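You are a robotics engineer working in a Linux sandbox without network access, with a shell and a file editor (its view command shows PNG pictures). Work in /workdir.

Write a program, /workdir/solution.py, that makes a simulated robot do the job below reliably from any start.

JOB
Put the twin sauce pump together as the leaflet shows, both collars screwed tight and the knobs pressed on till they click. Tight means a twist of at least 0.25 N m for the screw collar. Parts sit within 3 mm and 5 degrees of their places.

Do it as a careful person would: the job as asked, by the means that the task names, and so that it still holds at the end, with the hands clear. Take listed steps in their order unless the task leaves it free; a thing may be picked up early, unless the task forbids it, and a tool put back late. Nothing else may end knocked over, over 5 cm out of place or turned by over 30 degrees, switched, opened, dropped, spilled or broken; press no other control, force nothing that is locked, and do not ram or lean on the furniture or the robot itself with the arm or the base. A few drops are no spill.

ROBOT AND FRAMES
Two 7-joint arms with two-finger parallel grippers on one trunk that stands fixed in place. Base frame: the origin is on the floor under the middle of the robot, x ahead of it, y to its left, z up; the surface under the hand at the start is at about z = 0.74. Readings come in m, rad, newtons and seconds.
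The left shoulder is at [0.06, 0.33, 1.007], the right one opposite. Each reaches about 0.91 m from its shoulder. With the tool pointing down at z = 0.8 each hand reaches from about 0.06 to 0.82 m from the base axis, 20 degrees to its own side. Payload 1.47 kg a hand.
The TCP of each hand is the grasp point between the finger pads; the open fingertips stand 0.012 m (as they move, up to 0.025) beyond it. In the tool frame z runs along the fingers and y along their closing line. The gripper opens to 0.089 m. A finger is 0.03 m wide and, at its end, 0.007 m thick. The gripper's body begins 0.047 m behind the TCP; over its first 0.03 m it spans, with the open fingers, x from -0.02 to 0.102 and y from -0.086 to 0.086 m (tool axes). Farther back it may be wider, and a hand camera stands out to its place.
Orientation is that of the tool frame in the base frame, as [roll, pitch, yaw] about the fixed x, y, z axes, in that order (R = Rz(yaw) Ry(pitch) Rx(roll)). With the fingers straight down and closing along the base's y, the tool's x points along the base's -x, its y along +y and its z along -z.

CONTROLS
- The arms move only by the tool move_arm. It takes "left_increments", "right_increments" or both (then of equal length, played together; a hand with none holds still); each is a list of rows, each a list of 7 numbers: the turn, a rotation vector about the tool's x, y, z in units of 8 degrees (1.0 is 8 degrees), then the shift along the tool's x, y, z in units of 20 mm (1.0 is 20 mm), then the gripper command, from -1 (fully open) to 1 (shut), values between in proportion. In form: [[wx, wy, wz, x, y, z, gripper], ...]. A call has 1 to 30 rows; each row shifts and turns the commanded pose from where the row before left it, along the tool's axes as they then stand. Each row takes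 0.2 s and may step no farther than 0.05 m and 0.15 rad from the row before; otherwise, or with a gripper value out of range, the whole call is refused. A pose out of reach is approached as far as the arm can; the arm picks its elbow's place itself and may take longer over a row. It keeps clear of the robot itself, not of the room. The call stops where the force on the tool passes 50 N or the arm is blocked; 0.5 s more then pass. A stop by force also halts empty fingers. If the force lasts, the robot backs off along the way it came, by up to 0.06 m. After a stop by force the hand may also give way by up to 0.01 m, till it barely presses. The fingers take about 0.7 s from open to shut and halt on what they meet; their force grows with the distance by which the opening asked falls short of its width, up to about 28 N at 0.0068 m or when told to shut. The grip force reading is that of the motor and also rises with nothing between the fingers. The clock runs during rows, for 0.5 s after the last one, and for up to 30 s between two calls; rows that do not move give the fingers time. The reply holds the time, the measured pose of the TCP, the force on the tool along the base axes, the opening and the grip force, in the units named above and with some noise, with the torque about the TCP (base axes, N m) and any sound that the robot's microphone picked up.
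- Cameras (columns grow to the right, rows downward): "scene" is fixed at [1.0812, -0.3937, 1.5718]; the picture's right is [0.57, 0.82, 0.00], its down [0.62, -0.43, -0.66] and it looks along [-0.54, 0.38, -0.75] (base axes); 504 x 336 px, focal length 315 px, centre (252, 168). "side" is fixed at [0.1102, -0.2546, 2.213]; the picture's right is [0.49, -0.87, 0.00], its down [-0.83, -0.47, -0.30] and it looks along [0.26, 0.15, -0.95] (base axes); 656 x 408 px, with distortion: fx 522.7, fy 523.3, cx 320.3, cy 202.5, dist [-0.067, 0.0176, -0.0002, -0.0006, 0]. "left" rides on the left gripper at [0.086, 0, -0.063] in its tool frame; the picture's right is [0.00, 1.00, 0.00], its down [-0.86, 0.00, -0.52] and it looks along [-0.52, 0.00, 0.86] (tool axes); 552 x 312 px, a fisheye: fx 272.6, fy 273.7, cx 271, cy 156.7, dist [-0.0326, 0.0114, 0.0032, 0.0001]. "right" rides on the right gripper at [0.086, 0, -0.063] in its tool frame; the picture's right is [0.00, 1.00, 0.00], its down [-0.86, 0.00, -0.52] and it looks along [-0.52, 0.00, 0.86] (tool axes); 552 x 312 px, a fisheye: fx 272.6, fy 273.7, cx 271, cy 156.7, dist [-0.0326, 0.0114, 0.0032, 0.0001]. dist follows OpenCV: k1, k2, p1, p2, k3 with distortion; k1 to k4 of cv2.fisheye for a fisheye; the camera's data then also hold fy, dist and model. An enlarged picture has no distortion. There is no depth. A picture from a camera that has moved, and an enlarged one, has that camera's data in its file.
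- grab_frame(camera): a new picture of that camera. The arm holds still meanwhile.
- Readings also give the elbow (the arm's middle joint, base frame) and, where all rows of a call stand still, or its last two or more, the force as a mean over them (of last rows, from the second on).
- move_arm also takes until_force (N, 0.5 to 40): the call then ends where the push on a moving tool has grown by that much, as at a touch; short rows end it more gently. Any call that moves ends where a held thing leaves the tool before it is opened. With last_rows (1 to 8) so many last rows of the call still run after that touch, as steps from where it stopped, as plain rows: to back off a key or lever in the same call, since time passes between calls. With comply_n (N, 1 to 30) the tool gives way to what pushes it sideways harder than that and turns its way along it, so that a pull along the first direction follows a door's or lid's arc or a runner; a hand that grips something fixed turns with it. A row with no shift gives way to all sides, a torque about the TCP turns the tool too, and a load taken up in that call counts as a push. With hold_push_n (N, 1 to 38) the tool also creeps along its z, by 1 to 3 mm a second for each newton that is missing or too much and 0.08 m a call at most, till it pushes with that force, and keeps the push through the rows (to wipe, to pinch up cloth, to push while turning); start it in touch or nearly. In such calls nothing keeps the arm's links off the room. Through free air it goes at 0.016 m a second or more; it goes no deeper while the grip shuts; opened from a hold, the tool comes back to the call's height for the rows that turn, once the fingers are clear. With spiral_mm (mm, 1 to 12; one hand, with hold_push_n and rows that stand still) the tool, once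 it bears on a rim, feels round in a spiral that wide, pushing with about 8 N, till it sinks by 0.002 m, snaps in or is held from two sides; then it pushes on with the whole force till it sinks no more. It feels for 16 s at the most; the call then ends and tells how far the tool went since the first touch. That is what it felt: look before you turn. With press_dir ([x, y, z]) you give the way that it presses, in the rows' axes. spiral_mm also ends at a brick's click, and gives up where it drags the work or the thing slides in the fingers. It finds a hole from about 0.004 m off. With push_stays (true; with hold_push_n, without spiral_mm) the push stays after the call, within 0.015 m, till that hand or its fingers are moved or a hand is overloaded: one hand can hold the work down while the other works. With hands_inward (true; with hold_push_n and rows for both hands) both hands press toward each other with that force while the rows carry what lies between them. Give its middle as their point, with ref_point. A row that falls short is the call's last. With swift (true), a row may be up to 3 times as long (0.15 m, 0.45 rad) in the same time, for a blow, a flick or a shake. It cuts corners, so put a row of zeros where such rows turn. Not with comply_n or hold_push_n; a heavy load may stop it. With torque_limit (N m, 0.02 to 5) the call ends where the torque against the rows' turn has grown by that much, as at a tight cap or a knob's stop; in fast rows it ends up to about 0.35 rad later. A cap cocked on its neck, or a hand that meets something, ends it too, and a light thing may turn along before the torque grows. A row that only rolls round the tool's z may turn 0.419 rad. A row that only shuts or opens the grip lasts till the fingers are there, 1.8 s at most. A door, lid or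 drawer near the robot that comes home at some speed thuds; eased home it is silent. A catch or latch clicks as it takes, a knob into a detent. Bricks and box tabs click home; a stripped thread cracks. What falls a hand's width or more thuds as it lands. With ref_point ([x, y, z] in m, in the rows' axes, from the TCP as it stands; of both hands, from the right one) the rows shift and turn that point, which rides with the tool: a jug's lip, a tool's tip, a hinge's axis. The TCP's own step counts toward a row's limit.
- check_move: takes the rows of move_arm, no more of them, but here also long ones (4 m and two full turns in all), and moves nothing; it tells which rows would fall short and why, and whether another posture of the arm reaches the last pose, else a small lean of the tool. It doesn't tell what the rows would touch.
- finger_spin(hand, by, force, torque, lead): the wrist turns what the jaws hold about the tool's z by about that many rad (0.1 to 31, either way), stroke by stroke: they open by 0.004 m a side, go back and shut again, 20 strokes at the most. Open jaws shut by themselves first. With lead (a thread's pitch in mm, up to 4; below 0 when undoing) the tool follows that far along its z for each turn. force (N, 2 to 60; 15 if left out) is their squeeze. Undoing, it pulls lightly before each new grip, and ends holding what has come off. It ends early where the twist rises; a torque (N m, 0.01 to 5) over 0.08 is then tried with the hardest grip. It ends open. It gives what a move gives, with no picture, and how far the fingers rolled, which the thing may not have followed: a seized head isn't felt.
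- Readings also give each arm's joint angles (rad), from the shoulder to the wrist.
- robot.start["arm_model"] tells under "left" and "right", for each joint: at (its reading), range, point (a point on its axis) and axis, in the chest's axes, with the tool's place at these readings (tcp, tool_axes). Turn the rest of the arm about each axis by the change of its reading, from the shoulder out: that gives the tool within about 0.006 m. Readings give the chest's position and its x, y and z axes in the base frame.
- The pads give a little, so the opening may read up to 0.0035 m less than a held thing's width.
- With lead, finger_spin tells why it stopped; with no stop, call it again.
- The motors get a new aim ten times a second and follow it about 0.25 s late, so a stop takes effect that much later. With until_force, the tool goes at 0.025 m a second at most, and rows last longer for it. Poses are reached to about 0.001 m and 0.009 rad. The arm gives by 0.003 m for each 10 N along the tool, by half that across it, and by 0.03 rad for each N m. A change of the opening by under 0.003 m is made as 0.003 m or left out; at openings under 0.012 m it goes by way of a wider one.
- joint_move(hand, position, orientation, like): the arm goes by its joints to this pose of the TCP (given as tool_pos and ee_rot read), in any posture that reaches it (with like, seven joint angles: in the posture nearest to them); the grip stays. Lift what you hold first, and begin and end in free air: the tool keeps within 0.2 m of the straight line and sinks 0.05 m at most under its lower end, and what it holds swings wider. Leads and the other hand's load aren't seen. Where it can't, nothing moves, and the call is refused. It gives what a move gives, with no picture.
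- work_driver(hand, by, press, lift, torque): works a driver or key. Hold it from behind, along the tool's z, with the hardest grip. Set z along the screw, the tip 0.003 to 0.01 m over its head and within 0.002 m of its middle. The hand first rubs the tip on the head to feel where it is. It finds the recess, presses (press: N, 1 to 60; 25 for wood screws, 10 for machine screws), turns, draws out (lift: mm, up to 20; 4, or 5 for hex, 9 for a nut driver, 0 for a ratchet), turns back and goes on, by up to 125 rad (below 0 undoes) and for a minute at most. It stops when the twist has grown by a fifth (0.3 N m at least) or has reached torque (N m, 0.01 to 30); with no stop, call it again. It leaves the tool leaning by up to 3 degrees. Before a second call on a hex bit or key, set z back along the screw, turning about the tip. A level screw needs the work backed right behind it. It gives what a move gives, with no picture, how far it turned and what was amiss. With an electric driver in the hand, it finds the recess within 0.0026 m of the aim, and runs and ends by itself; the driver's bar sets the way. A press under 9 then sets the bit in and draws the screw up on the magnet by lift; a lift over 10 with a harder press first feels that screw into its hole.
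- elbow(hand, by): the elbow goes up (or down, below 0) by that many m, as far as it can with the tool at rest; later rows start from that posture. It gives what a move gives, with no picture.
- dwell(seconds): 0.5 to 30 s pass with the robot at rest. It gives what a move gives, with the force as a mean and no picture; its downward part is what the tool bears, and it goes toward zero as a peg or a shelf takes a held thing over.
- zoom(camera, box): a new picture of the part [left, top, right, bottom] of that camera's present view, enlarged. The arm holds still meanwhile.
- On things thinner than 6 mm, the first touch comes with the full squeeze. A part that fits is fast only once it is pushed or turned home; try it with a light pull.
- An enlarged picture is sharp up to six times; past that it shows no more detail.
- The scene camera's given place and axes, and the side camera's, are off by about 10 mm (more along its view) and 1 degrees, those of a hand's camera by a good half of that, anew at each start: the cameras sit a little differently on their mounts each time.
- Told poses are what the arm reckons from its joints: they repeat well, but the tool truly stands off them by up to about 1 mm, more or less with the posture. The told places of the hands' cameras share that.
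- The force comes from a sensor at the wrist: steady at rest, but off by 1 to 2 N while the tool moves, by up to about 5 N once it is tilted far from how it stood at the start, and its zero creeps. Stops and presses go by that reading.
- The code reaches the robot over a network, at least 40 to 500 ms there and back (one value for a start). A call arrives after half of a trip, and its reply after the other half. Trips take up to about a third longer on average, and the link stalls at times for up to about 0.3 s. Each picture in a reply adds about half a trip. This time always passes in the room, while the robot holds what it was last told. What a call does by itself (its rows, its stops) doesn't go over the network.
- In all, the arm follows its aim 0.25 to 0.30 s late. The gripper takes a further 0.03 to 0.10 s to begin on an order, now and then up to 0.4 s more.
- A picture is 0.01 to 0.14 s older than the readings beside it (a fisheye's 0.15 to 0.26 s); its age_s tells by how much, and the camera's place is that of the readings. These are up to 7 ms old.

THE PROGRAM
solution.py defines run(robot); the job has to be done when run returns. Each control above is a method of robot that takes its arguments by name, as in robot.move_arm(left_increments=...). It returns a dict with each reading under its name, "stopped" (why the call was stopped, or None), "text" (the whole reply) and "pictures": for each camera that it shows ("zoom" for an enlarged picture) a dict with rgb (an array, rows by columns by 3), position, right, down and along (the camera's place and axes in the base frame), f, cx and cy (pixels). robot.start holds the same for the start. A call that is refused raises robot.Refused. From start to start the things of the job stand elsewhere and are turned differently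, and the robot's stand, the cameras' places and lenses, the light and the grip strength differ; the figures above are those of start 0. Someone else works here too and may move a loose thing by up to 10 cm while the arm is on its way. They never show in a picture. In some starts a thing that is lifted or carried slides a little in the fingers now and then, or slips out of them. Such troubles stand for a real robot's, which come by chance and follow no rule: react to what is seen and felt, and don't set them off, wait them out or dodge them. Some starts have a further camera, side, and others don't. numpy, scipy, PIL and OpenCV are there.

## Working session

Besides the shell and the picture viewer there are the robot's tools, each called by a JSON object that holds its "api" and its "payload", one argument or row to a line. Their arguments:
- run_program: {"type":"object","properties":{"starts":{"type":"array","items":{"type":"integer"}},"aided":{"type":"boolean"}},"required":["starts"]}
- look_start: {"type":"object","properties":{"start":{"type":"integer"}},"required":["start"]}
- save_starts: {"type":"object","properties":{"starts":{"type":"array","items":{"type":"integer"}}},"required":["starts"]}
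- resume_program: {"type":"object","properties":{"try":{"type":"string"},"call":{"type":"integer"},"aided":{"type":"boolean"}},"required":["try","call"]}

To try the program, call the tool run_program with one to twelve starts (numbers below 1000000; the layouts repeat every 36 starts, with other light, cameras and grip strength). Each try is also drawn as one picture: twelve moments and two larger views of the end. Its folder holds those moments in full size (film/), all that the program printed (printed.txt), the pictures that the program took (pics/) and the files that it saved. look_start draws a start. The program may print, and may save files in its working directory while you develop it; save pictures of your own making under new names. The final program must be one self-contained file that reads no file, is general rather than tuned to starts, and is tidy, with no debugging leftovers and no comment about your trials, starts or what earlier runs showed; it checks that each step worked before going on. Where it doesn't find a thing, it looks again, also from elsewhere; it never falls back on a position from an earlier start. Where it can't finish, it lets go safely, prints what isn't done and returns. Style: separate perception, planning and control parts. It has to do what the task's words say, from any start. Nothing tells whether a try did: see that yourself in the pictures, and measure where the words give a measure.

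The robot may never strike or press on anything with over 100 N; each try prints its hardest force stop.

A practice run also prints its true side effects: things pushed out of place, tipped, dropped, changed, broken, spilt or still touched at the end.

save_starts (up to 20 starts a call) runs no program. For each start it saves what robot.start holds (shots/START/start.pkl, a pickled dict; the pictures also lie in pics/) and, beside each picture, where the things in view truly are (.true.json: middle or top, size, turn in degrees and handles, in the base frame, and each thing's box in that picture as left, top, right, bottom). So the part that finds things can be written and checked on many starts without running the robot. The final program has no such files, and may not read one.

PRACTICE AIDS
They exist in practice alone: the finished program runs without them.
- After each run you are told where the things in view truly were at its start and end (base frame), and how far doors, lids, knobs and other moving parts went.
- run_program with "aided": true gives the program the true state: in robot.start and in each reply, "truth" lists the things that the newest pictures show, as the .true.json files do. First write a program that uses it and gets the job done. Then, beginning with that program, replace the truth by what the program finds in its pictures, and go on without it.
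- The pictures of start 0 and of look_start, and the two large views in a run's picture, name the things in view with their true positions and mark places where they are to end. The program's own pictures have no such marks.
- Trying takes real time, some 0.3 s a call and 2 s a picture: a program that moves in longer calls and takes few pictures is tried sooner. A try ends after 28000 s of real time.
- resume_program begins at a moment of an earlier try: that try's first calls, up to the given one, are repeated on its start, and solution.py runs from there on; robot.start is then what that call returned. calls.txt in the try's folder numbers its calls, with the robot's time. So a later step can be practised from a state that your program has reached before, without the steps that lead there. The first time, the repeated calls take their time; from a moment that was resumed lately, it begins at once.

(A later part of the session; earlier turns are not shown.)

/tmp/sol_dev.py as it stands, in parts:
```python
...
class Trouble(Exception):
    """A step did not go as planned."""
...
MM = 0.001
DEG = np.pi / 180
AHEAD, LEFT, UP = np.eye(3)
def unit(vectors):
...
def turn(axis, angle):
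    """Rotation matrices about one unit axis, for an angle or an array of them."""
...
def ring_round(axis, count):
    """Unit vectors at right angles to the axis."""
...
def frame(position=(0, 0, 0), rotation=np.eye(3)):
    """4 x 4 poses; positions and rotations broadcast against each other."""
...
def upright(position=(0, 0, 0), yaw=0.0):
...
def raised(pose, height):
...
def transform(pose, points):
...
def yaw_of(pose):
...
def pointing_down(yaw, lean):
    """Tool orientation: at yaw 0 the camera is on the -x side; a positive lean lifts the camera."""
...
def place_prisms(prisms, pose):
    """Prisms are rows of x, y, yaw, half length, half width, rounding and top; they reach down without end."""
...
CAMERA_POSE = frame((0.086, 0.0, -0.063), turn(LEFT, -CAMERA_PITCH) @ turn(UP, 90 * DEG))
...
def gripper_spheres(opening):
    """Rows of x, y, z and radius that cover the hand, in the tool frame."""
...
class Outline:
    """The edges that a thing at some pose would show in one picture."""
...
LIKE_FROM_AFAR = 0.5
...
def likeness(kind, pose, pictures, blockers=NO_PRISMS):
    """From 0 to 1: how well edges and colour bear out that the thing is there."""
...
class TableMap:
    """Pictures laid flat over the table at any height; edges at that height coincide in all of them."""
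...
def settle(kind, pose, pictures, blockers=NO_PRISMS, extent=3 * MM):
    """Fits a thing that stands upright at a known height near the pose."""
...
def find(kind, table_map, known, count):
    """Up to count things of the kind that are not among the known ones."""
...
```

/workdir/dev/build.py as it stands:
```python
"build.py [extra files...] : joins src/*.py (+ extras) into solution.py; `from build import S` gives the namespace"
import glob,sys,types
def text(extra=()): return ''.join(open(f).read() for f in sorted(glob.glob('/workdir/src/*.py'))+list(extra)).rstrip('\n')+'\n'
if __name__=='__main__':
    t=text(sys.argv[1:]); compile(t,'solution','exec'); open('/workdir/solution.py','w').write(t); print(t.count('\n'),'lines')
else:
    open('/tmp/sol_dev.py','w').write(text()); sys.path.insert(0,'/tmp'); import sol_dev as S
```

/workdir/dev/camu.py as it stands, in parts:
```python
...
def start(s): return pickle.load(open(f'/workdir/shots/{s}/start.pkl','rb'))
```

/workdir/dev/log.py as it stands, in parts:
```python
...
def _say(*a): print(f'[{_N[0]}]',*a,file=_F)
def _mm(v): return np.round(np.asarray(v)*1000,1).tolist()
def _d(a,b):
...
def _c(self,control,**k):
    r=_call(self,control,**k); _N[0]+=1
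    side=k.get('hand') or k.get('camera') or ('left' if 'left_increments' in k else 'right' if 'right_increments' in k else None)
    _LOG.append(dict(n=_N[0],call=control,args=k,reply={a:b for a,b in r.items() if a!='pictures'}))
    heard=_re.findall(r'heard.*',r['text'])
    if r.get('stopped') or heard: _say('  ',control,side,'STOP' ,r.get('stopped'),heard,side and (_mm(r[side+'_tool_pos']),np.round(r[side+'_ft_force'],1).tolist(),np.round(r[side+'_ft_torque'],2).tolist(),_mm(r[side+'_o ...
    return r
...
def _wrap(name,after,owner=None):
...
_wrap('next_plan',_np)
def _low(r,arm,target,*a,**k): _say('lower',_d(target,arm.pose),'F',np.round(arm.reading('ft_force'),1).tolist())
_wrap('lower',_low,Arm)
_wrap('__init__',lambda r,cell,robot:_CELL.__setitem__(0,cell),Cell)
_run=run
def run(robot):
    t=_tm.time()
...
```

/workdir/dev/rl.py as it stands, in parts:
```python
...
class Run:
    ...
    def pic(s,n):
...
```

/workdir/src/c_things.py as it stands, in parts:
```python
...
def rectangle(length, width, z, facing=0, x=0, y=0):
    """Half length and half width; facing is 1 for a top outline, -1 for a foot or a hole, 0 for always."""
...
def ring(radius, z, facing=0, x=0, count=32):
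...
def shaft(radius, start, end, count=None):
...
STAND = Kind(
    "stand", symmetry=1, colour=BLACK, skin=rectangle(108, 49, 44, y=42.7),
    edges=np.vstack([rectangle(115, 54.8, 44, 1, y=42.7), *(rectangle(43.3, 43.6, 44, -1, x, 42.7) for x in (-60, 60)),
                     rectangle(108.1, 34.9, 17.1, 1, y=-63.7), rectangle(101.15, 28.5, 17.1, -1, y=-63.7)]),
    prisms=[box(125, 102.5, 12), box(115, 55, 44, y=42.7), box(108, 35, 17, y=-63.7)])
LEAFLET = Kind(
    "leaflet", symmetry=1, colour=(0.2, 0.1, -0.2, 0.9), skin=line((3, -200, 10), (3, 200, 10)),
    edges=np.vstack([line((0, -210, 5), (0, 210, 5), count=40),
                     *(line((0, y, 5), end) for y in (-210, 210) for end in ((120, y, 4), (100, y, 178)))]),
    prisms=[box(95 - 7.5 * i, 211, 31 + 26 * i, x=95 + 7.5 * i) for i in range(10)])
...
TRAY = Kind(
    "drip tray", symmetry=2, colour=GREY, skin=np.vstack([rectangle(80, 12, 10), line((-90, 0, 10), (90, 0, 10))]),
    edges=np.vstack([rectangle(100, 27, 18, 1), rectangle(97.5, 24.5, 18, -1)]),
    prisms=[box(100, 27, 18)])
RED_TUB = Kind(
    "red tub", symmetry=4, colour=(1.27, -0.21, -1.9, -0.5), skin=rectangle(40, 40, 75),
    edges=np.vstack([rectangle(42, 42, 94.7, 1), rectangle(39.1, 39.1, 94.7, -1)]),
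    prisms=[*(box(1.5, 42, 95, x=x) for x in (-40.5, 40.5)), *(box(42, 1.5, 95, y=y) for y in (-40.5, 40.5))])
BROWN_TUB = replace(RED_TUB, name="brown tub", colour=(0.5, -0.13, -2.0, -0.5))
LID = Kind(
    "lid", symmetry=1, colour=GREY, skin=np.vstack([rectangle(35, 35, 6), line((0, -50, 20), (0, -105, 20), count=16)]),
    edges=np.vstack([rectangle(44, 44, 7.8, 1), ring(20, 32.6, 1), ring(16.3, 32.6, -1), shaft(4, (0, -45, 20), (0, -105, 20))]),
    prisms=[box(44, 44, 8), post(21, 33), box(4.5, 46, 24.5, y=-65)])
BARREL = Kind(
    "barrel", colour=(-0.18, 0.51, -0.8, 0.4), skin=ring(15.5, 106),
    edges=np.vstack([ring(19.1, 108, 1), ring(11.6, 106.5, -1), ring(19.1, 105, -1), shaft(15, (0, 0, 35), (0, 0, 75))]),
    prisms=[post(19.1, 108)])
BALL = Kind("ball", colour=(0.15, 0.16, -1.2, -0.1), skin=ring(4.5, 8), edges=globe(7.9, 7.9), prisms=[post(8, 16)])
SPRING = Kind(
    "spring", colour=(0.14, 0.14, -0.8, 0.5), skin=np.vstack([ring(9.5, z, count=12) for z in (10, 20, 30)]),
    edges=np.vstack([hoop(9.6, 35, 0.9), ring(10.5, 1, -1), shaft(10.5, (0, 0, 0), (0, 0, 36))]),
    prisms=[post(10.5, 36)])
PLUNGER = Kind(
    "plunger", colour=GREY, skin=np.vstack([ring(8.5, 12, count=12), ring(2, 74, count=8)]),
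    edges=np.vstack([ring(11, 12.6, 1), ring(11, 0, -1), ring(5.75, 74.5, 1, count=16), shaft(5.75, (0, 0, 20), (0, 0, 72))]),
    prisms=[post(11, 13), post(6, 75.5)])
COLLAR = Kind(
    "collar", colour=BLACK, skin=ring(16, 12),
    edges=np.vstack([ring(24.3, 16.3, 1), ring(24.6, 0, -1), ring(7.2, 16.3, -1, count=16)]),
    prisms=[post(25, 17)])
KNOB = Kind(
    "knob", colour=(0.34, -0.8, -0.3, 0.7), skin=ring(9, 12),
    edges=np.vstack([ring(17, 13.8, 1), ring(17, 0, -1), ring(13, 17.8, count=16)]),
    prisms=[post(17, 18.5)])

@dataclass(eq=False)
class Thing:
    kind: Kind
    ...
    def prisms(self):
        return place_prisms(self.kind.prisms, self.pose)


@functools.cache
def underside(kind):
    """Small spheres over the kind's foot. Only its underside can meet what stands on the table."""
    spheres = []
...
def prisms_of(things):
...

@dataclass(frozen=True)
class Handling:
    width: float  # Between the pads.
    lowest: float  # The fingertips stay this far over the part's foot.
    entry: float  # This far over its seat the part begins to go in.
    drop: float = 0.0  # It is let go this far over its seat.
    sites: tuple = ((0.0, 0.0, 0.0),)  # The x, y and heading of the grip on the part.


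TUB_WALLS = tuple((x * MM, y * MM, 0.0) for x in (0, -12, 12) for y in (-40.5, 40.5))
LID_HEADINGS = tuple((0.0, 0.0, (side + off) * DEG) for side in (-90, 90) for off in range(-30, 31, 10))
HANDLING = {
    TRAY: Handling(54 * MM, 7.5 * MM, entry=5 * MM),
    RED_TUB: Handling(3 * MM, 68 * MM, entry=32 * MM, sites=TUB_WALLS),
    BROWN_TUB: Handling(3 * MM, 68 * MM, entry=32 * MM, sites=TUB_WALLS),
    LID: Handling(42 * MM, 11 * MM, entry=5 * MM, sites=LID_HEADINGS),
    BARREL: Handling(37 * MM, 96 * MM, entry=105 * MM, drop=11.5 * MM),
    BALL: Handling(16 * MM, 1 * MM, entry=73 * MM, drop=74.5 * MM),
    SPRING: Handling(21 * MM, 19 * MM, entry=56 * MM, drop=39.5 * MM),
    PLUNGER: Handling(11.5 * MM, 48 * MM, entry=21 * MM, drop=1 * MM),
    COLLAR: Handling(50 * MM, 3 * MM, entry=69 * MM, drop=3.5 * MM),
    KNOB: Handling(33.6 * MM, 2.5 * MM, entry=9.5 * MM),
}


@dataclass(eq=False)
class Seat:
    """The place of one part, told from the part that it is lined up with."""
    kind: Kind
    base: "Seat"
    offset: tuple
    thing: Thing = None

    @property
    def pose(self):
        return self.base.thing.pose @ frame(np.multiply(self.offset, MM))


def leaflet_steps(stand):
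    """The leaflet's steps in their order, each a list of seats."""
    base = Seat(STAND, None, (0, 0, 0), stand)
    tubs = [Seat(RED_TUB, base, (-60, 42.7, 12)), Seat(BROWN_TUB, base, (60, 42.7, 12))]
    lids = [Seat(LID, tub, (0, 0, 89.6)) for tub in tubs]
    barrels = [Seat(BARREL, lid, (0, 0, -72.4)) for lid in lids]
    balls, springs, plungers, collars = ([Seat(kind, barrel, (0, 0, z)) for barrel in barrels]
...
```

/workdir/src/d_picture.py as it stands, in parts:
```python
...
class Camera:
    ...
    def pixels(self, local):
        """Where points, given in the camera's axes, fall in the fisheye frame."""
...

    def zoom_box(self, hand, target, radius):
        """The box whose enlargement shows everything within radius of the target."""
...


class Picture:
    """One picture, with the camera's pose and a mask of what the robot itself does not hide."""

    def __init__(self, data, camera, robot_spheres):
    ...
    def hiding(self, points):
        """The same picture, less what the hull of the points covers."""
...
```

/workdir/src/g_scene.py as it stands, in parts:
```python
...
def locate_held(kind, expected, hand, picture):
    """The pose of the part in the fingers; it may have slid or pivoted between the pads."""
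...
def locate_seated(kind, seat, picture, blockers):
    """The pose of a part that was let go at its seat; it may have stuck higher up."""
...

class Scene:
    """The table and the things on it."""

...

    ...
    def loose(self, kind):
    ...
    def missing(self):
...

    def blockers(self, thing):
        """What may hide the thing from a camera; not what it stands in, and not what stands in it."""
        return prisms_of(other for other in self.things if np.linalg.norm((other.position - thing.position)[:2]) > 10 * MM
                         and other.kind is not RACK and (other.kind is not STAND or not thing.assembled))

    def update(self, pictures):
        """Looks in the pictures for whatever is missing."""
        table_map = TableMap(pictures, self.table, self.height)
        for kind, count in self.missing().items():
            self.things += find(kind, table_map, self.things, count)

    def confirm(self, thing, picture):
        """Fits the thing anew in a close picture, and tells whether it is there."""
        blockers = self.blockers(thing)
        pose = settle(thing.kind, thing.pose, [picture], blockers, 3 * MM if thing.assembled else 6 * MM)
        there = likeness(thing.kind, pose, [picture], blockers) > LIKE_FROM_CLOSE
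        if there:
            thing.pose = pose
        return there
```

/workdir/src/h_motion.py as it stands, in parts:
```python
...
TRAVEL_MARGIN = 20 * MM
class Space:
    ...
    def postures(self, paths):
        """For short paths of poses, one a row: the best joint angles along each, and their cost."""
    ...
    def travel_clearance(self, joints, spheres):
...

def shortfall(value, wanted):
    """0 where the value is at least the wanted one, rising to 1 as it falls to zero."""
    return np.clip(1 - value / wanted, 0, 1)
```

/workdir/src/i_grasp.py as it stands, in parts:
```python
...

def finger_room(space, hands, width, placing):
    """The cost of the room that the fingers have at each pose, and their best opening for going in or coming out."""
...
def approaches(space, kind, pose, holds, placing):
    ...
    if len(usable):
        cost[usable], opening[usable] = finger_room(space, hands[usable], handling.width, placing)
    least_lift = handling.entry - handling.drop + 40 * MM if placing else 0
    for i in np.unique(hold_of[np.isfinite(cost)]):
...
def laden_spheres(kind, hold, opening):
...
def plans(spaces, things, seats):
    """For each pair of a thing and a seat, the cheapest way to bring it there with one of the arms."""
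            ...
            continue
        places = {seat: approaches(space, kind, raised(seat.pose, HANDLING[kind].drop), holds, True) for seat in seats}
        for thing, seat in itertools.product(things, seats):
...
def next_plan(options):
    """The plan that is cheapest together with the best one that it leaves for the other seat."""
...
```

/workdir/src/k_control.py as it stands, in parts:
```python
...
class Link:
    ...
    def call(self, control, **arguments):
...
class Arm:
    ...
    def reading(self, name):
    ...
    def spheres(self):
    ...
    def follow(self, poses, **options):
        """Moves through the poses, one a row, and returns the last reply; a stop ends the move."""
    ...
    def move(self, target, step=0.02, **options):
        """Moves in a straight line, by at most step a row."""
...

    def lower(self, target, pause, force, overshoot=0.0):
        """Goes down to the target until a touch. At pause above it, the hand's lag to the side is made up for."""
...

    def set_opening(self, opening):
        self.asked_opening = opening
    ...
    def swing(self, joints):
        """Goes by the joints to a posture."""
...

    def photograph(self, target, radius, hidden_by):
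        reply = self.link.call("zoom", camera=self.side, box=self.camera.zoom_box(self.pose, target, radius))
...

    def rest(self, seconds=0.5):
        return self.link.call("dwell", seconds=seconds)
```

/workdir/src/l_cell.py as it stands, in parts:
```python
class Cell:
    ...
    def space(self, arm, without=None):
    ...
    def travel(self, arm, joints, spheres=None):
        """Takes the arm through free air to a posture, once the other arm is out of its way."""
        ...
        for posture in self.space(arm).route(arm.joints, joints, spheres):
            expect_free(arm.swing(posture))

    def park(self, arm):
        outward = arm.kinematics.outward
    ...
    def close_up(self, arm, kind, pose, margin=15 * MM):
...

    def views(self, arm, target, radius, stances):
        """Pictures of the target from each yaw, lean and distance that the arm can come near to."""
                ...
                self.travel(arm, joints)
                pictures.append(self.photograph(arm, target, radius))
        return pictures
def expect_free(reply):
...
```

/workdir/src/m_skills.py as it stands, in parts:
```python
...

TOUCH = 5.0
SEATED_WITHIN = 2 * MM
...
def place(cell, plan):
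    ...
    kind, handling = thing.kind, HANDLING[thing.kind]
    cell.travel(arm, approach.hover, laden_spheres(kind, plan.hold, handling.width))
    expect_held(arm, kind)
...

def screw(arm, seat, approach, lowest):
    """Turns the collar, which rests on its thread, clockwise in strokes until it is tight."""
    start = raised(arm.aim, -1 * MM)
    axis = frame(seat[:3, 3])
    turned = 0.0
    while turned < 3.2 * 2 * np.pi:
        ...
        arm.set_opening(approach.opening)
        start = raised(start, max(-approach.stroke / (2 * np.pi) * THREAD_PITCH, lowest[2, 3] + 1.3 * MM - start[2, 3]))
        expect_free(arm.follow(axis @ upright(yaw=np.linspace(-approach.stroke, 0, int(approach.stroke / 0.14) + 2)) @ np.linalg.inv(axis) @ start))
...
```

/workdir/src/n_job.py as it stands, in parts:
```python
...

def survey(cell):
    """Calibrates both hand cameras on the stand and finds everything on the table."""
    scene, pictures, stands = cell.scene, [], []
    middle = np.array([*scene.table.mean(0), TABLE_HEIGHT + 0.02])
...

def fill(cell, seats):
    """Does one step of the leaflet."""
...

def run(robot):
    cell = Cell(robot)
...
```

View /workdir/v/m.png

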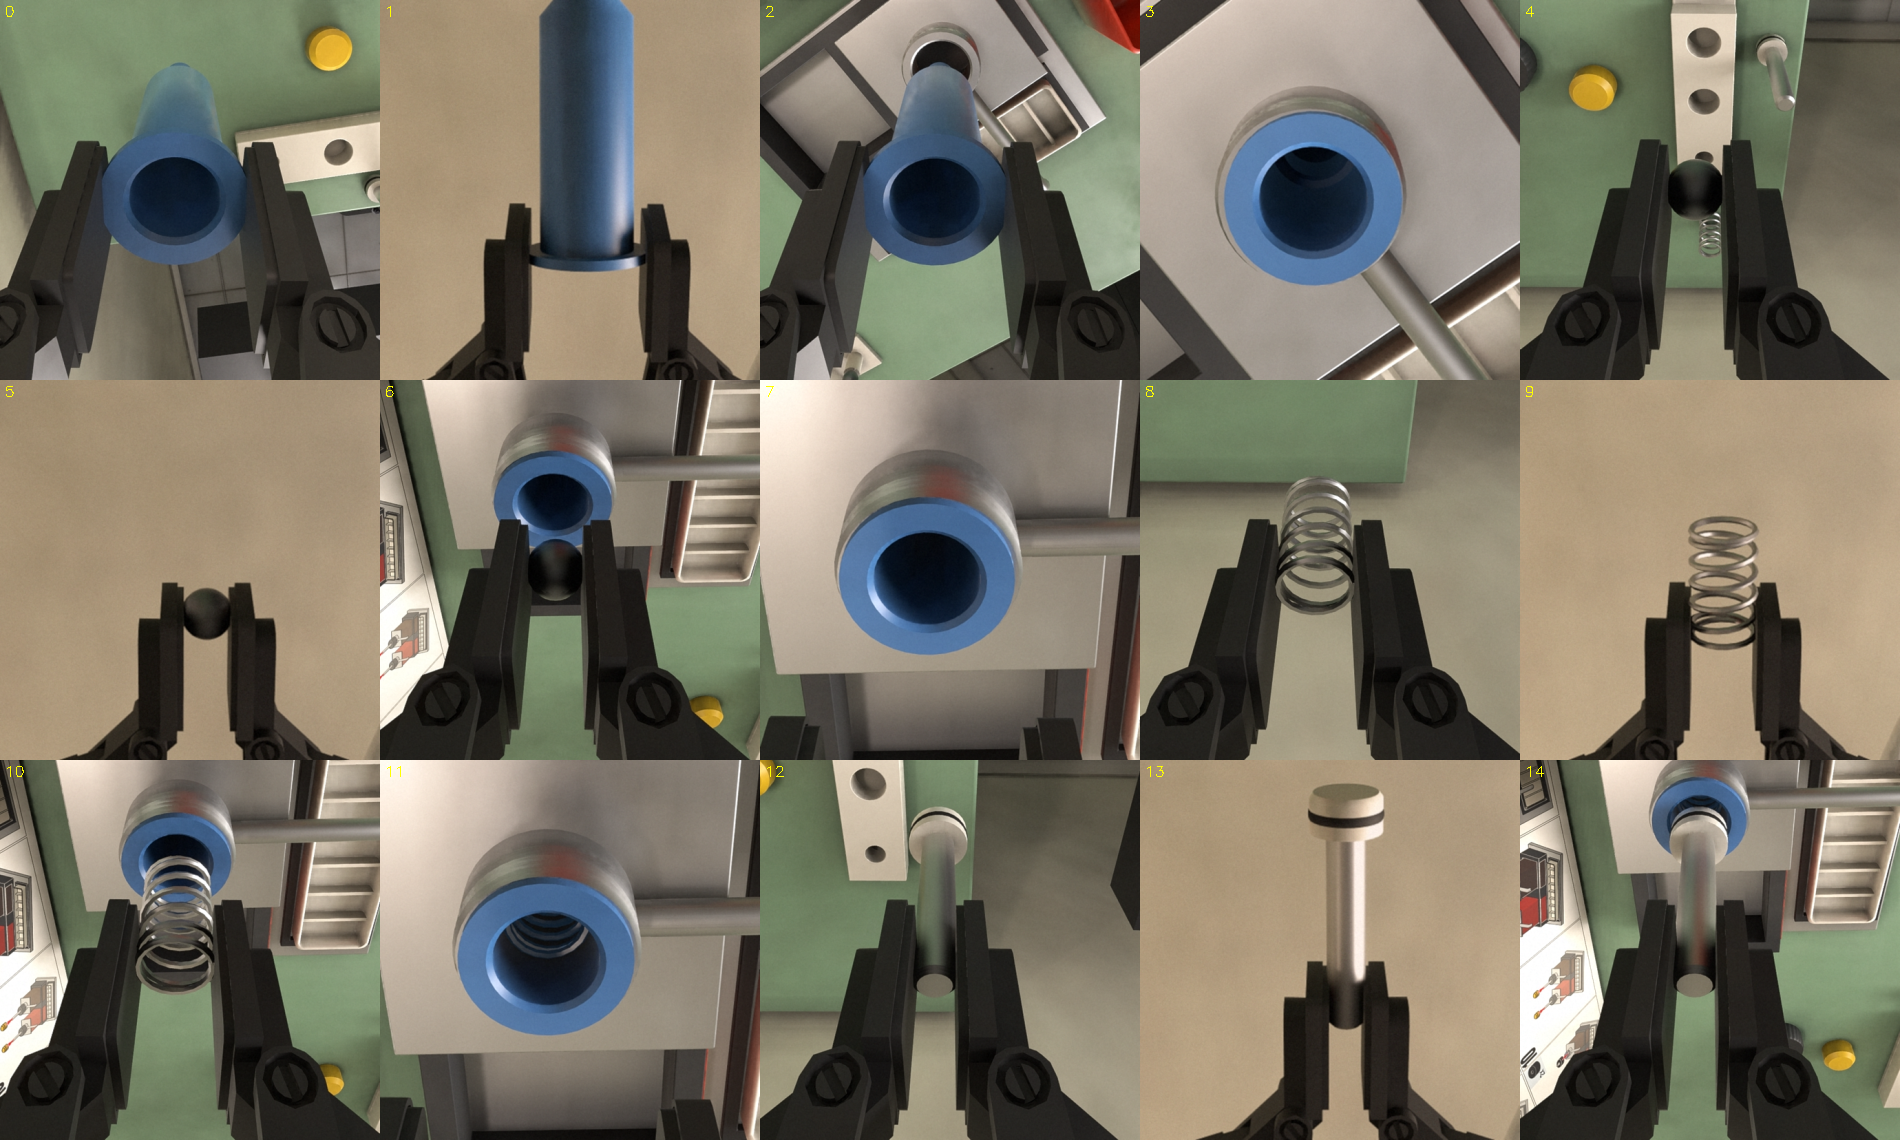

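```bash
cd /workdir/src; python3 - <<'E'
def sub(p,a,b,n=1):
    p='/workdir/src/'+p; t=open(p).read(); assert a in t,(p,a); open(p,'w').write(t.replace(a,b) if n==0 else t.replace(a,b,n))
def between(p,a,b,new):
    p='/workdir/src/'+p; t=open(p).read(); i=t.index(a); j=t.index(b,i) if b else len(t); open(p,'w').write(t[:i]+new+t[j:])
open('/workdir/dev/ed.py','w').write('''def sub(p,a,b,n=1):
    p=p if p[0]=='/' else '/workdir/src/'+p; t=open(p).read(); assert a in t,(p,a); open(p,'w').write(t.replace(a,b) if n==0 else t.replace(a,b,n))
def between(p,a,b,new):
    p=p if p[0]=='/' else '/workdir/src/'+p; t=open(p).read(); i=t.index(a); j=t.index(b,i) if b else len(t); open(p,'w').write(t[:i]+new+t[j:])
''')
between('d_picture.py','    def zoom_box','\n\nclass Picture','''    def zoom_box(self, hand, points):
        """The box whose enlargement, a square as wide as the box, shows the points."""
        local = unit(transform(np.linalg.inv(hand @ CAMERA_POSE @ self.mount), points))
        plane = local[:, :2] / np.maximum(local[:, 2:], 0.5)
        middle = np.clip((plane.min(0) + plane.max(0)) / 2, (-0.9, -0.5), (0.9, 0.5))
        half = max(np.abs(plane - middle).max(), 0.17) * np.array([1, 0.1])
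        corners = self.pixels(np.array([(*(middle - half), 1), (*(middle + half), 1)]))
        ends = np.clip([corners.min(0) - (0, 4), corners.max(0) + (0, 4)], 0, self.size)
        return np.round(ends).astype(int).ravel().tolist()
''')
sub('c_things.py',"rectangle(39.1, 39.1, 94.7, -1)]","rectangle(39.1, 39.1, 94.7, -1), rectangle(41.6, 41.6, 0.5, -1)]")
sub('c_things.py',"rectangle(97.5, 24.5, 18, -1)]","rectangle(97.5, 24.5, 18, -1), rectangle(99.8, 26.8, 0.5, -1)]")
sub('c_things.py',"ring(19.1, 105, -1), shaft(15, (0, 0, 35), (0, 0, 75))]),","ring(19.1, 105, -1),\n                     shaft(15.2, (0, 0, 35), (0, 0, 75)), ring(15.2, 31, -1)]),")
between('c_things.py','@dataclass(frozen=True)\nclass Handling','@dataclass(eq=False)\nclass Seat','''@dataclass(frozen=True)
class Handling:
    width: float  # Between the pads.
    lowest: float  # The fingertips stay this far over the part's foot.
    release: float  # The hand takes it down to this height over its seat.
    entry: float  # From this height over its seat on, it is within what it goes into.
    narrows: tuple = ()  # At these heights it may catch.
    push: float = 4.0
    sites: tuple = ((0.0, 0.0, 0.0),)  # The x, y and heading of the grip on the part.


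def handling_in_mm(width, lowest, release, entry, *narrows, **rest):
    return Handling(width * MM, lowest * MM, release * MM, entry * MM, tuple(height * MM for height in narrows), **rest)


TUB_WALLS = tuple((x * MM, y * MM, 0.0) for x in (0, -12, 12) for y in (-40.5, 40.5))
LID_HEADINGS = tuple((0.0, 0.0, (side + off) * DEG) for side in (-90, 90) for off in range(-30, 31, 10))
HANDLING = {
    TRAY: handling_in_mm(54, 7.5, 0, 5, 5, 0),
    RED_TUB: handling_in_mm(3, 68, 0, 32, 32, 0, sites=TUB_WALLS),
    BROWN_TUB: handling_in_mm(3, 68, 0, 32, 32, 0, sites=TUB_WALLS),
    LID: handling_in_mm(42, 11, 0, 5, 5, 0, sites=LID_HEADINGS),
    BARREL: handling_in_mm(37, 96, 11.5, 105, 76),
    BALL: handling_in_mm(16, 1, 74.5, 73),
    SPRING: handling_in_mm(21, 19, 39.5, 56, 56),
    PLUNGER: handling_in_mm(11.5, 48, 1, 21, 20),
    COLLAR: handling_in_mm(50, 3, 6.8, 69, 55.5, 12, 6.8),
    KNOB: handling_in_mm(33.6, 2.5, 1.5, 9.5, 9.5, 1.5),
}


''')
sub('c_things.py','''    offset: tuple
    thing''','''    offset: tuple
    guide: "Seat" = None  # A part that it slides down along.
    thing''')
between('c_things.py','    base = Seat(STAND','    knobs =','''    base = Seat(STAND, None, (0, 0, 0), thing=stand)
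    tubs = [Seat(RED_TUB, base, (-60, 42.7, 12)), Seat(BROWN_TUB, base, (60, 42.7, 12))]
    lids = [Seat(LID, tub, (0, 0, 89.6)) for tub in tubs]
    barrels = [Seat(BARREL, lid, (0, 0, -72.4)) for lid in lids]
    balls, springs, plungers = ([Seat(kind, barrel, (0, 0, z)) for barrel in barrels]
                                for kind, z in ((BALL, 35), (SPRING, 52), (PLUNGER, 87.5)))
    collars = [Seat(COLLAR, lid, (0, 0, 21.1), guide=plunger) for lid, plunger in zip(lids, plungers)]
''')
sub('i_grasp.py',"handling.entry - handling.drop + 40 * MM","handling.entry - handling.release + 40 * MM")
sub('i_grasp.py',"HANDLING[kind].drop","HANDLING[kind].release")
sub('i_grasp.py',"def finger_room(space, hands, width, placing)","def finger_room(space, hands, width)")
sub('i_grasp.py',"handling.width, placing)","handling.width)")
between('k_control.py','    def lower(self','    def set_opening','')
between('k_control.py','    def photograph(self','    def rest','''    def photograph(self, points, hidden_by):
        reply = self.link.call("zoom", camera=self.side, box=self.camera.zoom_box(self.pose, points))
        return Picture(reply["pictures"]["zoom"], self.camera, hidden_by)

''')
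between('l_cell.py','    def photograph(self','    def views','''    def close_up(self, arm, points, margin=12 * MM):
        return arm.photograph(np.vstack([points + margin * axis for axis in (AHEAD, -AHEAD, LEFT, -LEFT)]), self.spheres())

''')
sub('l_cell.py',"pictures.append(self.photograph(arm, target, radius))","pictures.append(arm.photograph(target + radius * ring_round(target - (arm.pose @ CAMERA_POSE)[:3, 3], 12), self.spheres()))")
sub('l_cell.py',"            expect_free(arm.swing(posture))\n","            expect_free(arm.swing(posture))\n        arm.rest()\n")
sub('c_things.py','''        return place_prisms(self.kind.prisms, self.pose)
''','''        return place_prisms(self.kind.prisms, self.pose)

    @property
    def hull(self):
        return transform(self.pose, self.kind.hull)
''')
between('g_scene.py','    def blockers(self','    def confirm','''    def blockers(self, thing):
        return prisms_of(other for other in self.things if other is not thing)

    def update(self, pictures):
        """Forgets the loose things that the pictures show to be gone, and looks for whatever is missing."""
        for thing in [thing for thing in self.things if not thing.assembled and thing.kind is not LEAFLET]:
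            blockers = self.blockers(thing)
            views = [picture for picture in pictures if in_view(thing, picture, blockers)]
            if len(views) > 1:
                thing.pose = settle(thing.kind, thing.pose, views, blockers)
                if likeness(thing.kind, thing.pose, views, blockers) < LIKE_FROM_AFAR:
                    self.things.remove(thing)
        table_map = TableMap(pictures, self.table, self.height)
        for kind, count in self.missing().items():
            self.things += find(kind, table_map, self.things, count)

''')
sub('g_scene.py','class Scene:','''def in_view(thing, picture, blockers):
    return len(Outline(thing.kind.edges, thing.pose, picture, blockers)) > 0.3 * len(thing.kind.edges)


class Scene:''')
sub('h_motion.py','''

def shortfall''','''
    def overhead(self, target, near):
        """A posture, like the near one, in which the camera stands straight over the target."""
        stances = np.array(list(itertools.product(np.arange(0, 360, 20) * DEG, (0, 0.2, 0.4, 0.6), (0.13, 0.16, 0.19))))
        rotations = pointing_down(stances[:, 0], stances[:, 1])
        poses = frame(target + stances[:, 2:] * UP - rotations @ CAMERA_POSE[:3, 3], rotations)
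        joints, cost = self.postures(poses[:, None])
        cost += np.linalg.norm(joints[:, 0] - near, axis=1)
        cost[self.travel_clearance(joints[:, 0], gripper_spheres(0.04)) < TRAVEL_MARGIN] = np.inf
        return joints[cost.argmin(), 0] if np.isfinite(cost.min()) else None


def shortfall''')
between('m_skills.py','TOUCH = 5.0','def screw','''TOUCH = 4.0
SNAP_FORCE = 20.0
SEATED_WITHIN = 2 * MM
FEELING = np.vstack([(0, 0, 0), 0.9 * MM * ring_round(UP, 4)[[0, 2, 1, 3]] @ turn(UP, 45 * DEG), 1.7 * MM * ring_round(UP, 4)[[0, 2, 1, 3]]])
THREAD_PITCH = 3 * MM
TIGHT, TIGHT_ENOUGH = 0.42, 0.3


def pick(cell, plan):
    """Takes the part and lifts it clear."""
    arm, thing, approach = cell.arms[plan.side], plan.thing, plan.pick
    hand_on_thing = np.linalg.inv(thing.pose) @ approach.hand
    cell.travel(arm, approach.hover)
    there = cell.scene.confirm(thing, cell.close_up(arm, thing.hull))
    cell.scene.things.remove(thing)
    if not there:
        raise Trouble(f"the {thing.kind.name} is not where it was")
    hand = thing.pose @ hand_on_thing
    arm.asked_opening = approach.opening
    arm.follow([raised(hand, approach.lift)] * 3)
    expect_free(arm.move(hand, until_force=TOUCH))
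    arm.set_opening(0)
    expect_held(arm, thing.kind)
    expect_free(arm.move(raised(hand, approach.lift), 0.012))
    expect_held(arm, thing.kind)


def holds(arm, kind):
    width = HANDLING[kind].width
    return arm.asked_opening == 0 and abs(arm.opening - width) < min(3.5 * MM, 0.6 * width)


def expect_held(arm, kind):
    if not holds(arm, kind):
        raise Trouble(f"the fingers do not hold the {kind.name}")


def place(cell, plan):
    """Carries the part to its seat, fits it there and leaves the hand hovering over it."""
    arm, thing, seat, approach = cell.arms[plan.side], plan.thing, plan.seat, plan.place
    kind, handling = thing.kind, HANDLING[thing.kind]
    part_on_seat = np.linalg.inv(seat.pose) @ approach.hand @ np.linalg.inv(plan.hold)
    grasp = np.linalg.inv(plan.hold)
    cell.travel(arm, approach.hover, laden_spheres(kind, plan.hold, handling.width))
    for _ in range(3):
        expect_held(arm, kind)
        grasp, sway = sight(cell, arm, seat, grasp)
        goal = seat.pose @ part_on_seat
        if insert(arm, kind, grasp, goal, sway):
            break
        arm.move(raised(goal @ np.linalg.inv(grasp), approach.lift), 0.012)
    else:
        raise Trouble(f"the {kind.name} does not go home")
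    if kind is COLLAR:
        screw(arm, seat.pose, approach)
    if kind is KNOB:
        snap(arm)
    arm.set_opening(approach.opening)
    thing.pose, thing.assembled, seat.thing = seat.pose, True, thing
    cell.scene.things.append(thing)
    expect_free(arm.move(raised(arm.aim, approach.lift), 0.012))
    if kind not in (BALL, SPRING):
        pose = locate_seated(kind, seat.pose, cell.close_up(arm, thing.hull), cell.scene.blockers(thing))
        thing.pose = upright((*pose[:2, 3], seat.pose[2, 3]), yaw_of(pose))
    if kind in (BALL, SPRING, BARREL):
        mouth = (thing if kind is BARREL else seat.base.thing).position + 108 * MM * UP
        cell.travel(arm, cell.space(arm).overhead(mouth, arm.joints))
        cell.close_up(arm, mouth[None], 22 * MM)


def sight(cell, arm, seat, grasp):
    """Measures the part in the fingers and what it goes onto. Gives the part's pose in the tool frame, and how far its guide stands aside."""
    held = Thing(seat.kind, arm.pose @ grasp)
    held.pose = locate_held(held.kind, held.pose, arm.pose, cell.close_up(arm, held.hull))
    bases = [base.thing for base in (seat.base, seat.guide) if base]
    picture = cell.close_up(arm, np.vstack([base.hull[base.hull[:, 2] > base.hull[:, 2].max() - 45 * MM] for base in bases])).hiding(held.hull)
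    for base in bases:
        if not cell.scene.confirm(base, picture):
            raise Trouble(f"the {base.kind.name} is not where it was")
    return np.linalg.inv(arm.pose) @ held.pose, (bases[-1].position - bases[0].position) * (1, 1, 0)


def descent(top, bottom, narrows):
    """Heights for the rows of a way down; they lie close together where the part may meet something."""
    heights = [top]
    while heights[-1] > bottom:
        careful = any(-2 * MM < heights[-1] - narrow < 5.5 * MM for narrow in narrows)
        heights.append(max(heights[-1] - (1.2 * MM if careful else 4 * MM), bottom))
    return np.array(heights)


def insert(arm, kind, grasp, goal, sway):
    """Lowers the part to the goal, feeling round for the way wherever it catches. Tells whether it got there."""
    handling = HANDLING[kind]
    narrows = np.array(handling.narrows) - handling.release
    hand = goal @ np.linalg.inv(grasp)
    height = max(handling.entry - handling.release, 0) + 4 * MM
    bottom = -2.5 * MM if np.isclose(narrows, 0).any() else 0.0
    arm.move(raised(hand, arm.aim[2, 3] - hand[2, 3]))
    expect_free(arm.move(frame(sway) @ raised(hand, height), until_force=TOUCH))
    lag = 0.7 * ((arm.aim - arm.pose) @ grasp)[:3, 3] * (1, 1, 0)
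    for aside in FEELING @ goal[:3, :3].T:
        heights = descent(height, bottom, narrows)[:, None]
        path = frame(heights * UP + np.clip(heights / 0.05, 0, 1) * sway + lag + aside) @ hand
        if aside.any():
            arm.follow([raised(arm.aim, 3 * MM), path[0]])
        arm.follow(path, until_force=TOUCH)
        expect_held(arm, kind)
        height = arm.pose[2, 3] - hand[2, 3]
        if height < SEATED_WITHIN:
            return True
        height += 3 * MM
    return False


def snap(arm):
    """Presses the knob down on its rod until it clicks."""
    reply = arm.follow(raised(arm.aim, -np.arange(1, 9) * MM), until_force=SNAP_FORCE)
    if "snap" not in reply["text"] and "click" not in reply["text"]:
        raise Trouble("the knob does not click")


''')
sub('m_skills.py',"def screw(arm, seat, approach, lowest):","def screw(arm, seat, approach):")
sub('m_skills.py',"    axis = frame(seat[:3, 3])\n","    axis, lowest = frame(seat[:3, 3]), start[2, 3] - 1.8 * MM\n")
sub('m_skills.py',"lowest[2, 3] + 1.3 * MM - start","lowest - start")
between('n_job.py','def fill(','def run(','''def look_again(cell, kind, place):
    """Looks for a thing of the kind: round the place where it was last seen, then all over the table."""
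    middle = np.array([*cell.scene.table.mean(0), cell.scene.height + 0.02])
    if place is not None:
        target = np.array([*place[:2], middle[2]])
        arm = cell.arms["left" if target[1] > 0.03 else "right"]
        cell.scene.update(cell.views(arm, target, 0.19, NEAR_VIEWS))
    if kind in cell.scene.missing():
        cell.scene.update([picture for arm in cell.arms.values() for picture in
                           cell.views(arm, middle + (-0.05, 0.2 * arm.kinematics.outward, 0), 0.3, OTHER_VIEWS)])


def fill(cell, seats):
    """Does one step of the leaflet."""
    troubles, last_seen = 0, None
    while empty := [seat for seat in seats if seat.thing is None]:
        kind, plan = empty[0].kind, None
        try:
            if kind in cell.scene.missing():
                look_again(cell, kind, last_seen)
            things = cell.scene.loose(kind)
            if not things:
                raise Trouble(f"no {kind.name} was found")
            options = plans({side: cell.space(arm) for side, arm in cell.arms.items()}, things, [seat for seat in empty if seat.kind is kind])
            if not options:
                raise Trouble(f"there is no way to bring the {kind.name} to its place")
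            plan = next_plan(options)
            last_seen = plan.thing.position
            pick(cell, plan)
            place(cell, plan)
        except Trouble as trouble:
            print(f"Trouble: {trouble}")
            troubles += 1
            if troubles > 2 or plan is None or holds(cell.active, kind):
                raise
            cell.active.set_opening(plan.pick.opening)
            cell.active.move(raised(cell.active.aim, max(0.0, cell.scene.height + 0.15 - cell.active.aim[2, 3])))


''')
sub('n_job.py','''

def survey''','''NEAR_VIEWS = ((0, 0, 0.36), (100, 0, 0.36), (200, 15, 0.36))
OTHER_VIEWS = ((0, 0, 0.42), (80, 0, 0.42), (160, 10, 0.42), (240, 10, 0.42))


def survey''')
sub('/workdir/dev/log.py',"""def _low(r,arm,target,*a,**k): _say('lower',_d(target,arm.pose),'F',np.round(arm.reading('ft_force'),1).tolist())
_wrap('lower',_low,Arm)""","""def _ins(r,arm,kind,grasp,goal,sway): _say('insert',r,_d(goal,arm.pose@grasp),'F',np.round(arm.reading('ft_force'),1).tolist(),'sway',_mm(sway[:2]))
_wrap('insert',_ins)
_wrap('screw',lambda r,arm,*a:_say('screwed',_mm(arm.pose[:3,3]),arm.reading('ft_force').round(1).tolist(),arm.reading('ft_torque').round(2).tolist()))""")
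sub('/workdir/dev/log.py',"'STOP' ,r.get('stopped'),","'STOP' ,(r.get('stopped') or '').split(';')[0].replace('the force on the tool changed by as much as was asked','touch').replace('stopped in ','')[:110],")
sub('/workdir/dev/log.py',"_run=run\n","_print=print\ndef print(*a,**k):\n    _print(*a,**k)\n    if 'file' not in k: _say('PRINT',*a)\n_run=run\n")
E
cd ../dev; python3 build.py log.py; python3 t9.py "[22]"; python3 - <<'E'
from rl import *
R=Run('014'); import sol_dev as S
# zoom box sanity
f=R.fits[0]; cam=R.pic(66).camera; c=R.calls[65]['reply']
from scipy.spatial.transform import Rotation as Ro
hand=S.frame(c['right_tool_pos'],Ro.from_euler('xyz',c['right_ee_rot']).as_matrix())
print(cam.zoom_box(hand,S.Thing(S.TRAY,f['pose']).hull),R.calls[66]['args'],S.FEELING.round(4), S.descent(.036,-.0025,[.032,0]).round(4))
E
```

```text
1592 lines
22 9  coll:l30/0.0/0.8s110 coll:r30/0.0/1.0s100
[141, 116, 433, 154] {'camera': 'right', 'box': [104, 142, 459, 213]} [[ 0.      0.      0.    ]
 [ 0.0006  0.0006  0.    ]
 [-0.0006 -0.0006  0.    ]
 [-0.0006  0.0006  0.    ]
 [ 0.0006 -0.0006  0.    ]
 [ 0.      0.0017  0.    ]
 [-0.     -0.0017  0.    ]
 [-0.0017  0.      0.    ]
 [ 0.0017 -0.     -0.    ]] [ 0.036   0.0348  0.0336  0.0324  0.0312  0.03    0.026   0.022   0.018
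  0.014   0.01    0.006   0.002   0.0008 -0.0004 -0.0016 -0.0025]
Traceback (most recent call last):
  File "<stdin>", line 300, in <module>
  File "<stdin>", line 2, in sub
FileNotFoundError: [Errno 2] No such file or directory: '/workdir/src//workdir/dev/log.py'
```

```bash
cd /workdir/dev; python3 - <<'E'
from ed import *
sub('/workdir/dev/log.py',"""def _low(r,arm,target,*a,**k): _say('lower',_d(target,arm.pose),'F',np.round(arm.reading('ft_force'),1).tolist())
_wrap('lower',_low,Arm)""","""def _ins(r,arm,kind,grasp,goal,sway): _say('insert',r,_d(goal,arm.pose@grasp),'F',np.round(arm.reading('ft_force'),1).tolist(),'sway',_mm(sway[:2]))
_wrap('insert',_ins)
_wrap('screw',lambda r,arm,*a:_say('screwed',_mm(arm.pose[:3,3]),arm.reading('ft_force').round(1).tolist(),arm.reading('ft_torque').round(2).tolist()))""")
sub('/workdir/dev/log.py',"'STOP' ,r.get('stopped'),","'STOP' ,(r.get('stopped') or '').split(';')[0].replace('the force on the tool changed by as much as was asked','touch').replace('stopped in ','')[:110],")
sub('/workdir/dev/log.py',"_run=run\n","_print=print\ndef print(*a,**k):\n    _print(*a,**k)\n    if 'file' not in k: _say('PRINT',*a)\n_run=run\n")
E
python3 build.py log.py; python3 -m pyflakes ../solution.py 2>&1 | head
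```

```text
1597 lines
python3.13: No module named pyflakes
```

{"api": "run_program", "payload": {
  "starts": [0,1,2,22],
  "aided": true
}}

```text
start 0: the program ran to its end; ended at 397 s after 172 calls; force stops 0; side effects: pm lid0 is still touched; picture: runs/016_start0/film.png
truly, at the start (base frame, m): pump stand middle [0.576, -0.006, 0.762], turned -88.0 degrees; drip tray middle [0.377, 0.013, 0.749], turned -82.0 degrees; red tub middle [0.592, -0.203, 0.787], turned -93.0 degrees; spout lid middle [0.652, 0.417, 0.756], turned -174.0 degrees; pump barrel middle [0.507, 0.419, 0.794], turned 127.0 degrees; valve ball middle [0.385, 0.211, 0.768], turned -90.0 degrees; spring middle [0.379, 0.467, 0.758], turned -167.0 degrees; plunger middle [0.335, 0.274, 0.777], turned 161.0 degrees; brown tub middle [0.558, 0.19, 0.787], turned -74.0 degrees; spout lid middle [0.638, -0.31, 0.756], turned 89.0 degrees; pump barrel middle [0.753, -0.405, 0.794], turned -5.0 degrees; valve ball middle [0.385, -0.166, 0.768], turned -90.0 degrees; spring middle [0.344, -0.126, 0.758], turned -46.0 degrees; plunger middle [0.503, -0.386, 0.777], turned 109.0 degrees; screw collar middle [0.539, 0.287, 0.748], turned -9.0 degrees; push knob middle [0.471, 0.308, 0.749], turned 17.0 degrees
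truly, at the end (base frame, m): pump stand middle [0.576, -0.006, 0.762], turned -88.0 degrees; drip tray middle [0.513, -0.008, 0.761], turned 92.0 degrees; red tub middle [0.618, 0.056, 0.799], turned 2.0 degrees; spout lid middle [0.584, 0.055, 0.908], turned -88.0 degrees; pump barrel middle [0.507, 0.419, 0.794], turned 127.0 degrees; valve ball middle [0.385, 0.211, 0.768], turned -90.0 degrees; spring middle [0.379, 0.467, 0.758], turned -167.0 degrees; plunger middle [0.335, 0.274, 0.777], turned 161.0 degrees; brown tub middle [0.62, -0.065, 0.799], turned 2.0 degrees; spout lid middle [0.638, -0.31, 0.756], turned 89.0 degrees; pump barrel middle [0.753, -0.405, 0.794], turned -5.0 degrees; valve ball middle [0.385, -0.166, 0.768], turned -90.0 degrees; spring middle [0.344, -0.126, 0.758], turned -46.0 degrees; plunger middle [0.503, -0.386, 0.777], turned 109.0 degrees; screw collar middle [0.539, 0.287, 0.748], turned -9.0 degrees; push knob middle [0.471, 0.308, 0.749], turned 17.0 degrees
Trouble: a free move was stopped: stopped in row 5 (right hand): the held thing left the tool; the commanded pose is now the measured one
Trouble: a free move was stopped: stopped in row 5 (left hand): the held thing left the tool; the commanded pose is now the measured one
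Trouble: the red tub is not where it was
Not done: the red tub is not where it was

start 1: the program ran to its end; ended at 346 s after 199 calls; force stops 0; side effects: pm lid0 is still touched; picture: runs/016_start1/film.png
truly, at the start (base frame, m): pump stand middle [0.553, -0.01, 0.762], turned -87.0 degrees; drip tray middle [0.372, -0.038, 0.749], turned -84.0 degrees; red tub middle [0.62, -0.25, 0.787], turned -87.0 degrees; spout lid middle [0.678, 0.335, 0.756], turned -70.0 degrees; pump barrel middle [0.394, 0.456, 0.794], turned -12.0 degrees; valve ball middle [0.391, 0.18, 0.768], turned -96.0 degrees; spring middle [0.478, 0.329, 0.758], turned 65.0 degrees; plunger middle [0.347, 0.118, 0.777], turned -5.0 degrees; brown tub middle [0.656, 0.186, 0.787], turned -85.0 degrees; spout lid middle [0.577, -0.445, 0.756], turned -176.0 degrees; pump barrel middle [0.78, -0.333, 0.794], turned 91.0 degrees; valve ball middle [0.392, -0.193, 0.768], turned -90.0 degrees; spring middle [0.339, -0.256, 0.758], turned -122.0 degrees; plunger middle [0.448, -0.426, 0.777], turned 135.0 degrees; screw collar middle [0.487, 0.181, 0.748], turned -83.0 degrees; push knob middle [0.57, 0.165, 0.749], turned 152.0 degrees
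truly, at the end (base frame, m): pump stand middle [0.553, -0.01, 0.762], turned -87.0 degrees; drip tray middle [0.491, -0.014, 0.761], turned 93.0 degrees; red tub middle [0.593, 0.051, 0.799], turned -177.0 degrees; spout lid middle [0.555, 0.047, 0.91], turned -87.0 degrees; pump barrel middle [0.394, 0.456, 0.794], turned -12.0 degrees; valve ball middle [0.391, 0.18, 0.768], turned -96.0 degrees; spring middle [0.478, 0.329, 0.758], turned 65.0 degrees; plunger middle [0.347, 0.118, 0.777], turned -5.0 degrees; brown tub middle [0.598, -0.068, 0.799], turned 93.0 degrees; spout lid middle [0.577, -0.445, 0.756], turned -176.0 degrees; pump barrel middle [0.78, -0.333, 0.794], turned 91.0 degrees; valve ball middle [0.392, -0.193, 0.768], turned -90.0 degrees; spring middle [0.339, -0.256, 0.758], turned -122.0 degrees; plunger middle [0.448, -0.426, 0.777], turned 135.0 degrees; screw collar middle [0.487, 0.181, 0.748], turned -83.0 degrees; push knob middle [0.57, 0.165, 0.749], turned 152.0 degrees
Trouble: the lid does not go home
Not done: the lid does not go home

start 2: the program ran to its end; ended at 270 s after 159 calls; force stops 0; side effects: pm tub0 is still touched; picture: runs/016_start2/film.png
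truly, at the start (base frame, m): pump stand middle [0.613, -0.005, 0.762], turned -89.0 degrees; drip tray middle [0.435, -0.029, 0.749], turned -77.0 degrees; red tub middle [0.708, -0.25, 0.787], turned -123.0 degrees; spout lid middle [0.622, 0.384, 0.756], turned 0.0 degrees; pump barrel middle [0.503, 0.275, 0.794], turned 23.0 degrees; valve ball middle [0.435, 0.161, 0.768], turned -90.0 degrees; spring middle [0.388, 0.151, 0.758], turned -5.0 degrees; plunger middle [0.511, 0.394, 0.777], turned -103.0 degrees; brown tub middle [0.7, 0.219, 0.787], turned -76.0 degrees; spout lid middle [0.69, -0.411, 0.756], turned -160.0 degrees; pump barrel middle [0.603, -0.216, 0.794], turned 49.0 degrees; valve ball middle [0.4, -0.23, 0.768], turned -88.0 degrees; spring middle [0.473, -0.428, 0.758], turned -36.0 degrees; plunger middle [0.461, -0.335, 0.777], turned 180.0 degrees; screw collar middle [0.517, 0.199, 0.748], turned 42.0 degrees; push knob middle [0.44, 0.392, 0.749], turned -94.0 degrees
truly, at the end (base frame, m): pump stand middle [0.613, -0.005, 0.762], turned -89.0 degrees; drip tray middle [0.55, -0.006, 0.761], turned 92.0 degrees; red tub middle [0.651, 0.056, 0.889], turned 1.0 degrees; spout lid middle [0.622, 0.384, 0.756], turned 0.0 degrees; pump barrel middle [0.503, 0.275, 0.794], turned 23.0 degrees; valve ball middle [0.435, 0.161, 0.768], turned -90.0 degrees; spring middle [0.388, 0.151, 0.758], turned -5.0 degrees; plunger middle [0.511, 0.394, 0.777], turned -103.0 degrees; brown tub middle [0.7, 0.219, 0.787], turned -76.0 degrees; spout lid middle [0.69, -0.411, 0.756], turned -160.0 degrees; pump barrel middle [0.603, -0.216, 0.794], turned 49.0 degrees; valve ball middle [0.4, -0.23, 0.768], turned -88.0 degrees; spring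 middle [0.473, -0.428, 0.758], turned -36.0 degrees; plunger middle [0.461, -0.335, 0.777], turned 180.0 degrees; screw collar middle [0.517, 0.199, 0.748], turned 42.0 degrees; push knob middle [0.44, 0.392, 0.749], turned -94.0 degrees
Trouble: the red tub does not go home
Not done: the red tub does not go home

start 22: the program ran to its end; ended at 259 s after 132 calls; force stops 0; side effects: pm lid0 is still touched; picture: runs/016_start22/film.png
truly, at the start (base frame, m): pump stand middle [0.7, 0.014, 0.762], turned -92.0 degrees; drip tray middle [0.509, 0.002, 0.749], turned -73.0 degrees; red tub middle [0.752, -0.193, 0.787], turned -162.0 degrees; spout lid middle [0.755, 0.393, 0.756], turned -49.0 degrees; pump barrel middle [0.462, 0.484, 0.794], turned -119.0 degrees; valve ball middle [0.481, 0.209, 0.768], turned -92.0 degrees; spring middle [0.463, 0.153, 0.758], turned -92.0 degrees; plunger middle [0.64, 0.354, 0.777], turned -101.0 degrees; brown tub middle [0.682, 0.241, 0.787], turned -17.0 degrees; spout lid middle [0.674, -0.322, 0.756], turned -92.0 degrees; pump barrel middle [0.834, -0.351, 0.794], turned 11.0 degrees; valve ball middle [0.479, -0.141, 0.768], turned -98.0 degrees; spring middle [0.56, -0.461, 0.758], turned 58.0 degrees; plunger middle [0.616, -0.225, 0.777], turned 20.0 degrees; screw collar middle [0.561, 0.22, 0.748], turned -178.0 degrees; push knob middle [0.563, 0.426, 0.749], turned -24.0 degrees
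truly, at the end (base frame, m): pump stand middle [0.7, 0.014, 0.762], turned -92.0 degrees; drip tray middle [0.638, 0.016, 0.761], turned 89.0 degrees; red tub middle [0.745, 0.073, 0.799], turned 178.0 degrees; spout lid middle [0.708, 0.076, 0.907], turned -92.0 degrees; pump barrel middle [0.462, 0.484, 0.794], turned -119.0 degrees; valve ball middle [0.481, 0.209, 0.768], turned -92.0 degrees; spring middle [0.463, 0.153, 0.758], turned -92.0 degrees; plunger middle [0.64, 0.354, 0.777], turned -101.0 degrees; brown tub middle [0.741, -0.048, 0.799], turned -91.0 degrees; spout lid middle [0.674, -0.322, 0.756], turned -92.0 degrees; pump barrel middle [0.834, -0.351, 0.794], turned 11.0 degrees; valve ball middle [0.479, -0.141, 0.768], turned -98.0 degrees; spring middle [0.56, -0.461, 0.758], turned 58.0 degrees; plunger middle [0.616, -0.225, 0.777], turned 20.0 degrees; screw collar middle [0.561, 0.22, 0.748], turned -178.0 degrees; push knob middle [0.563, 0.426, 0.749], turned -24.0 degrees
Trouble: the red tub is not where it was
Not done: the red tub is not where it was
```

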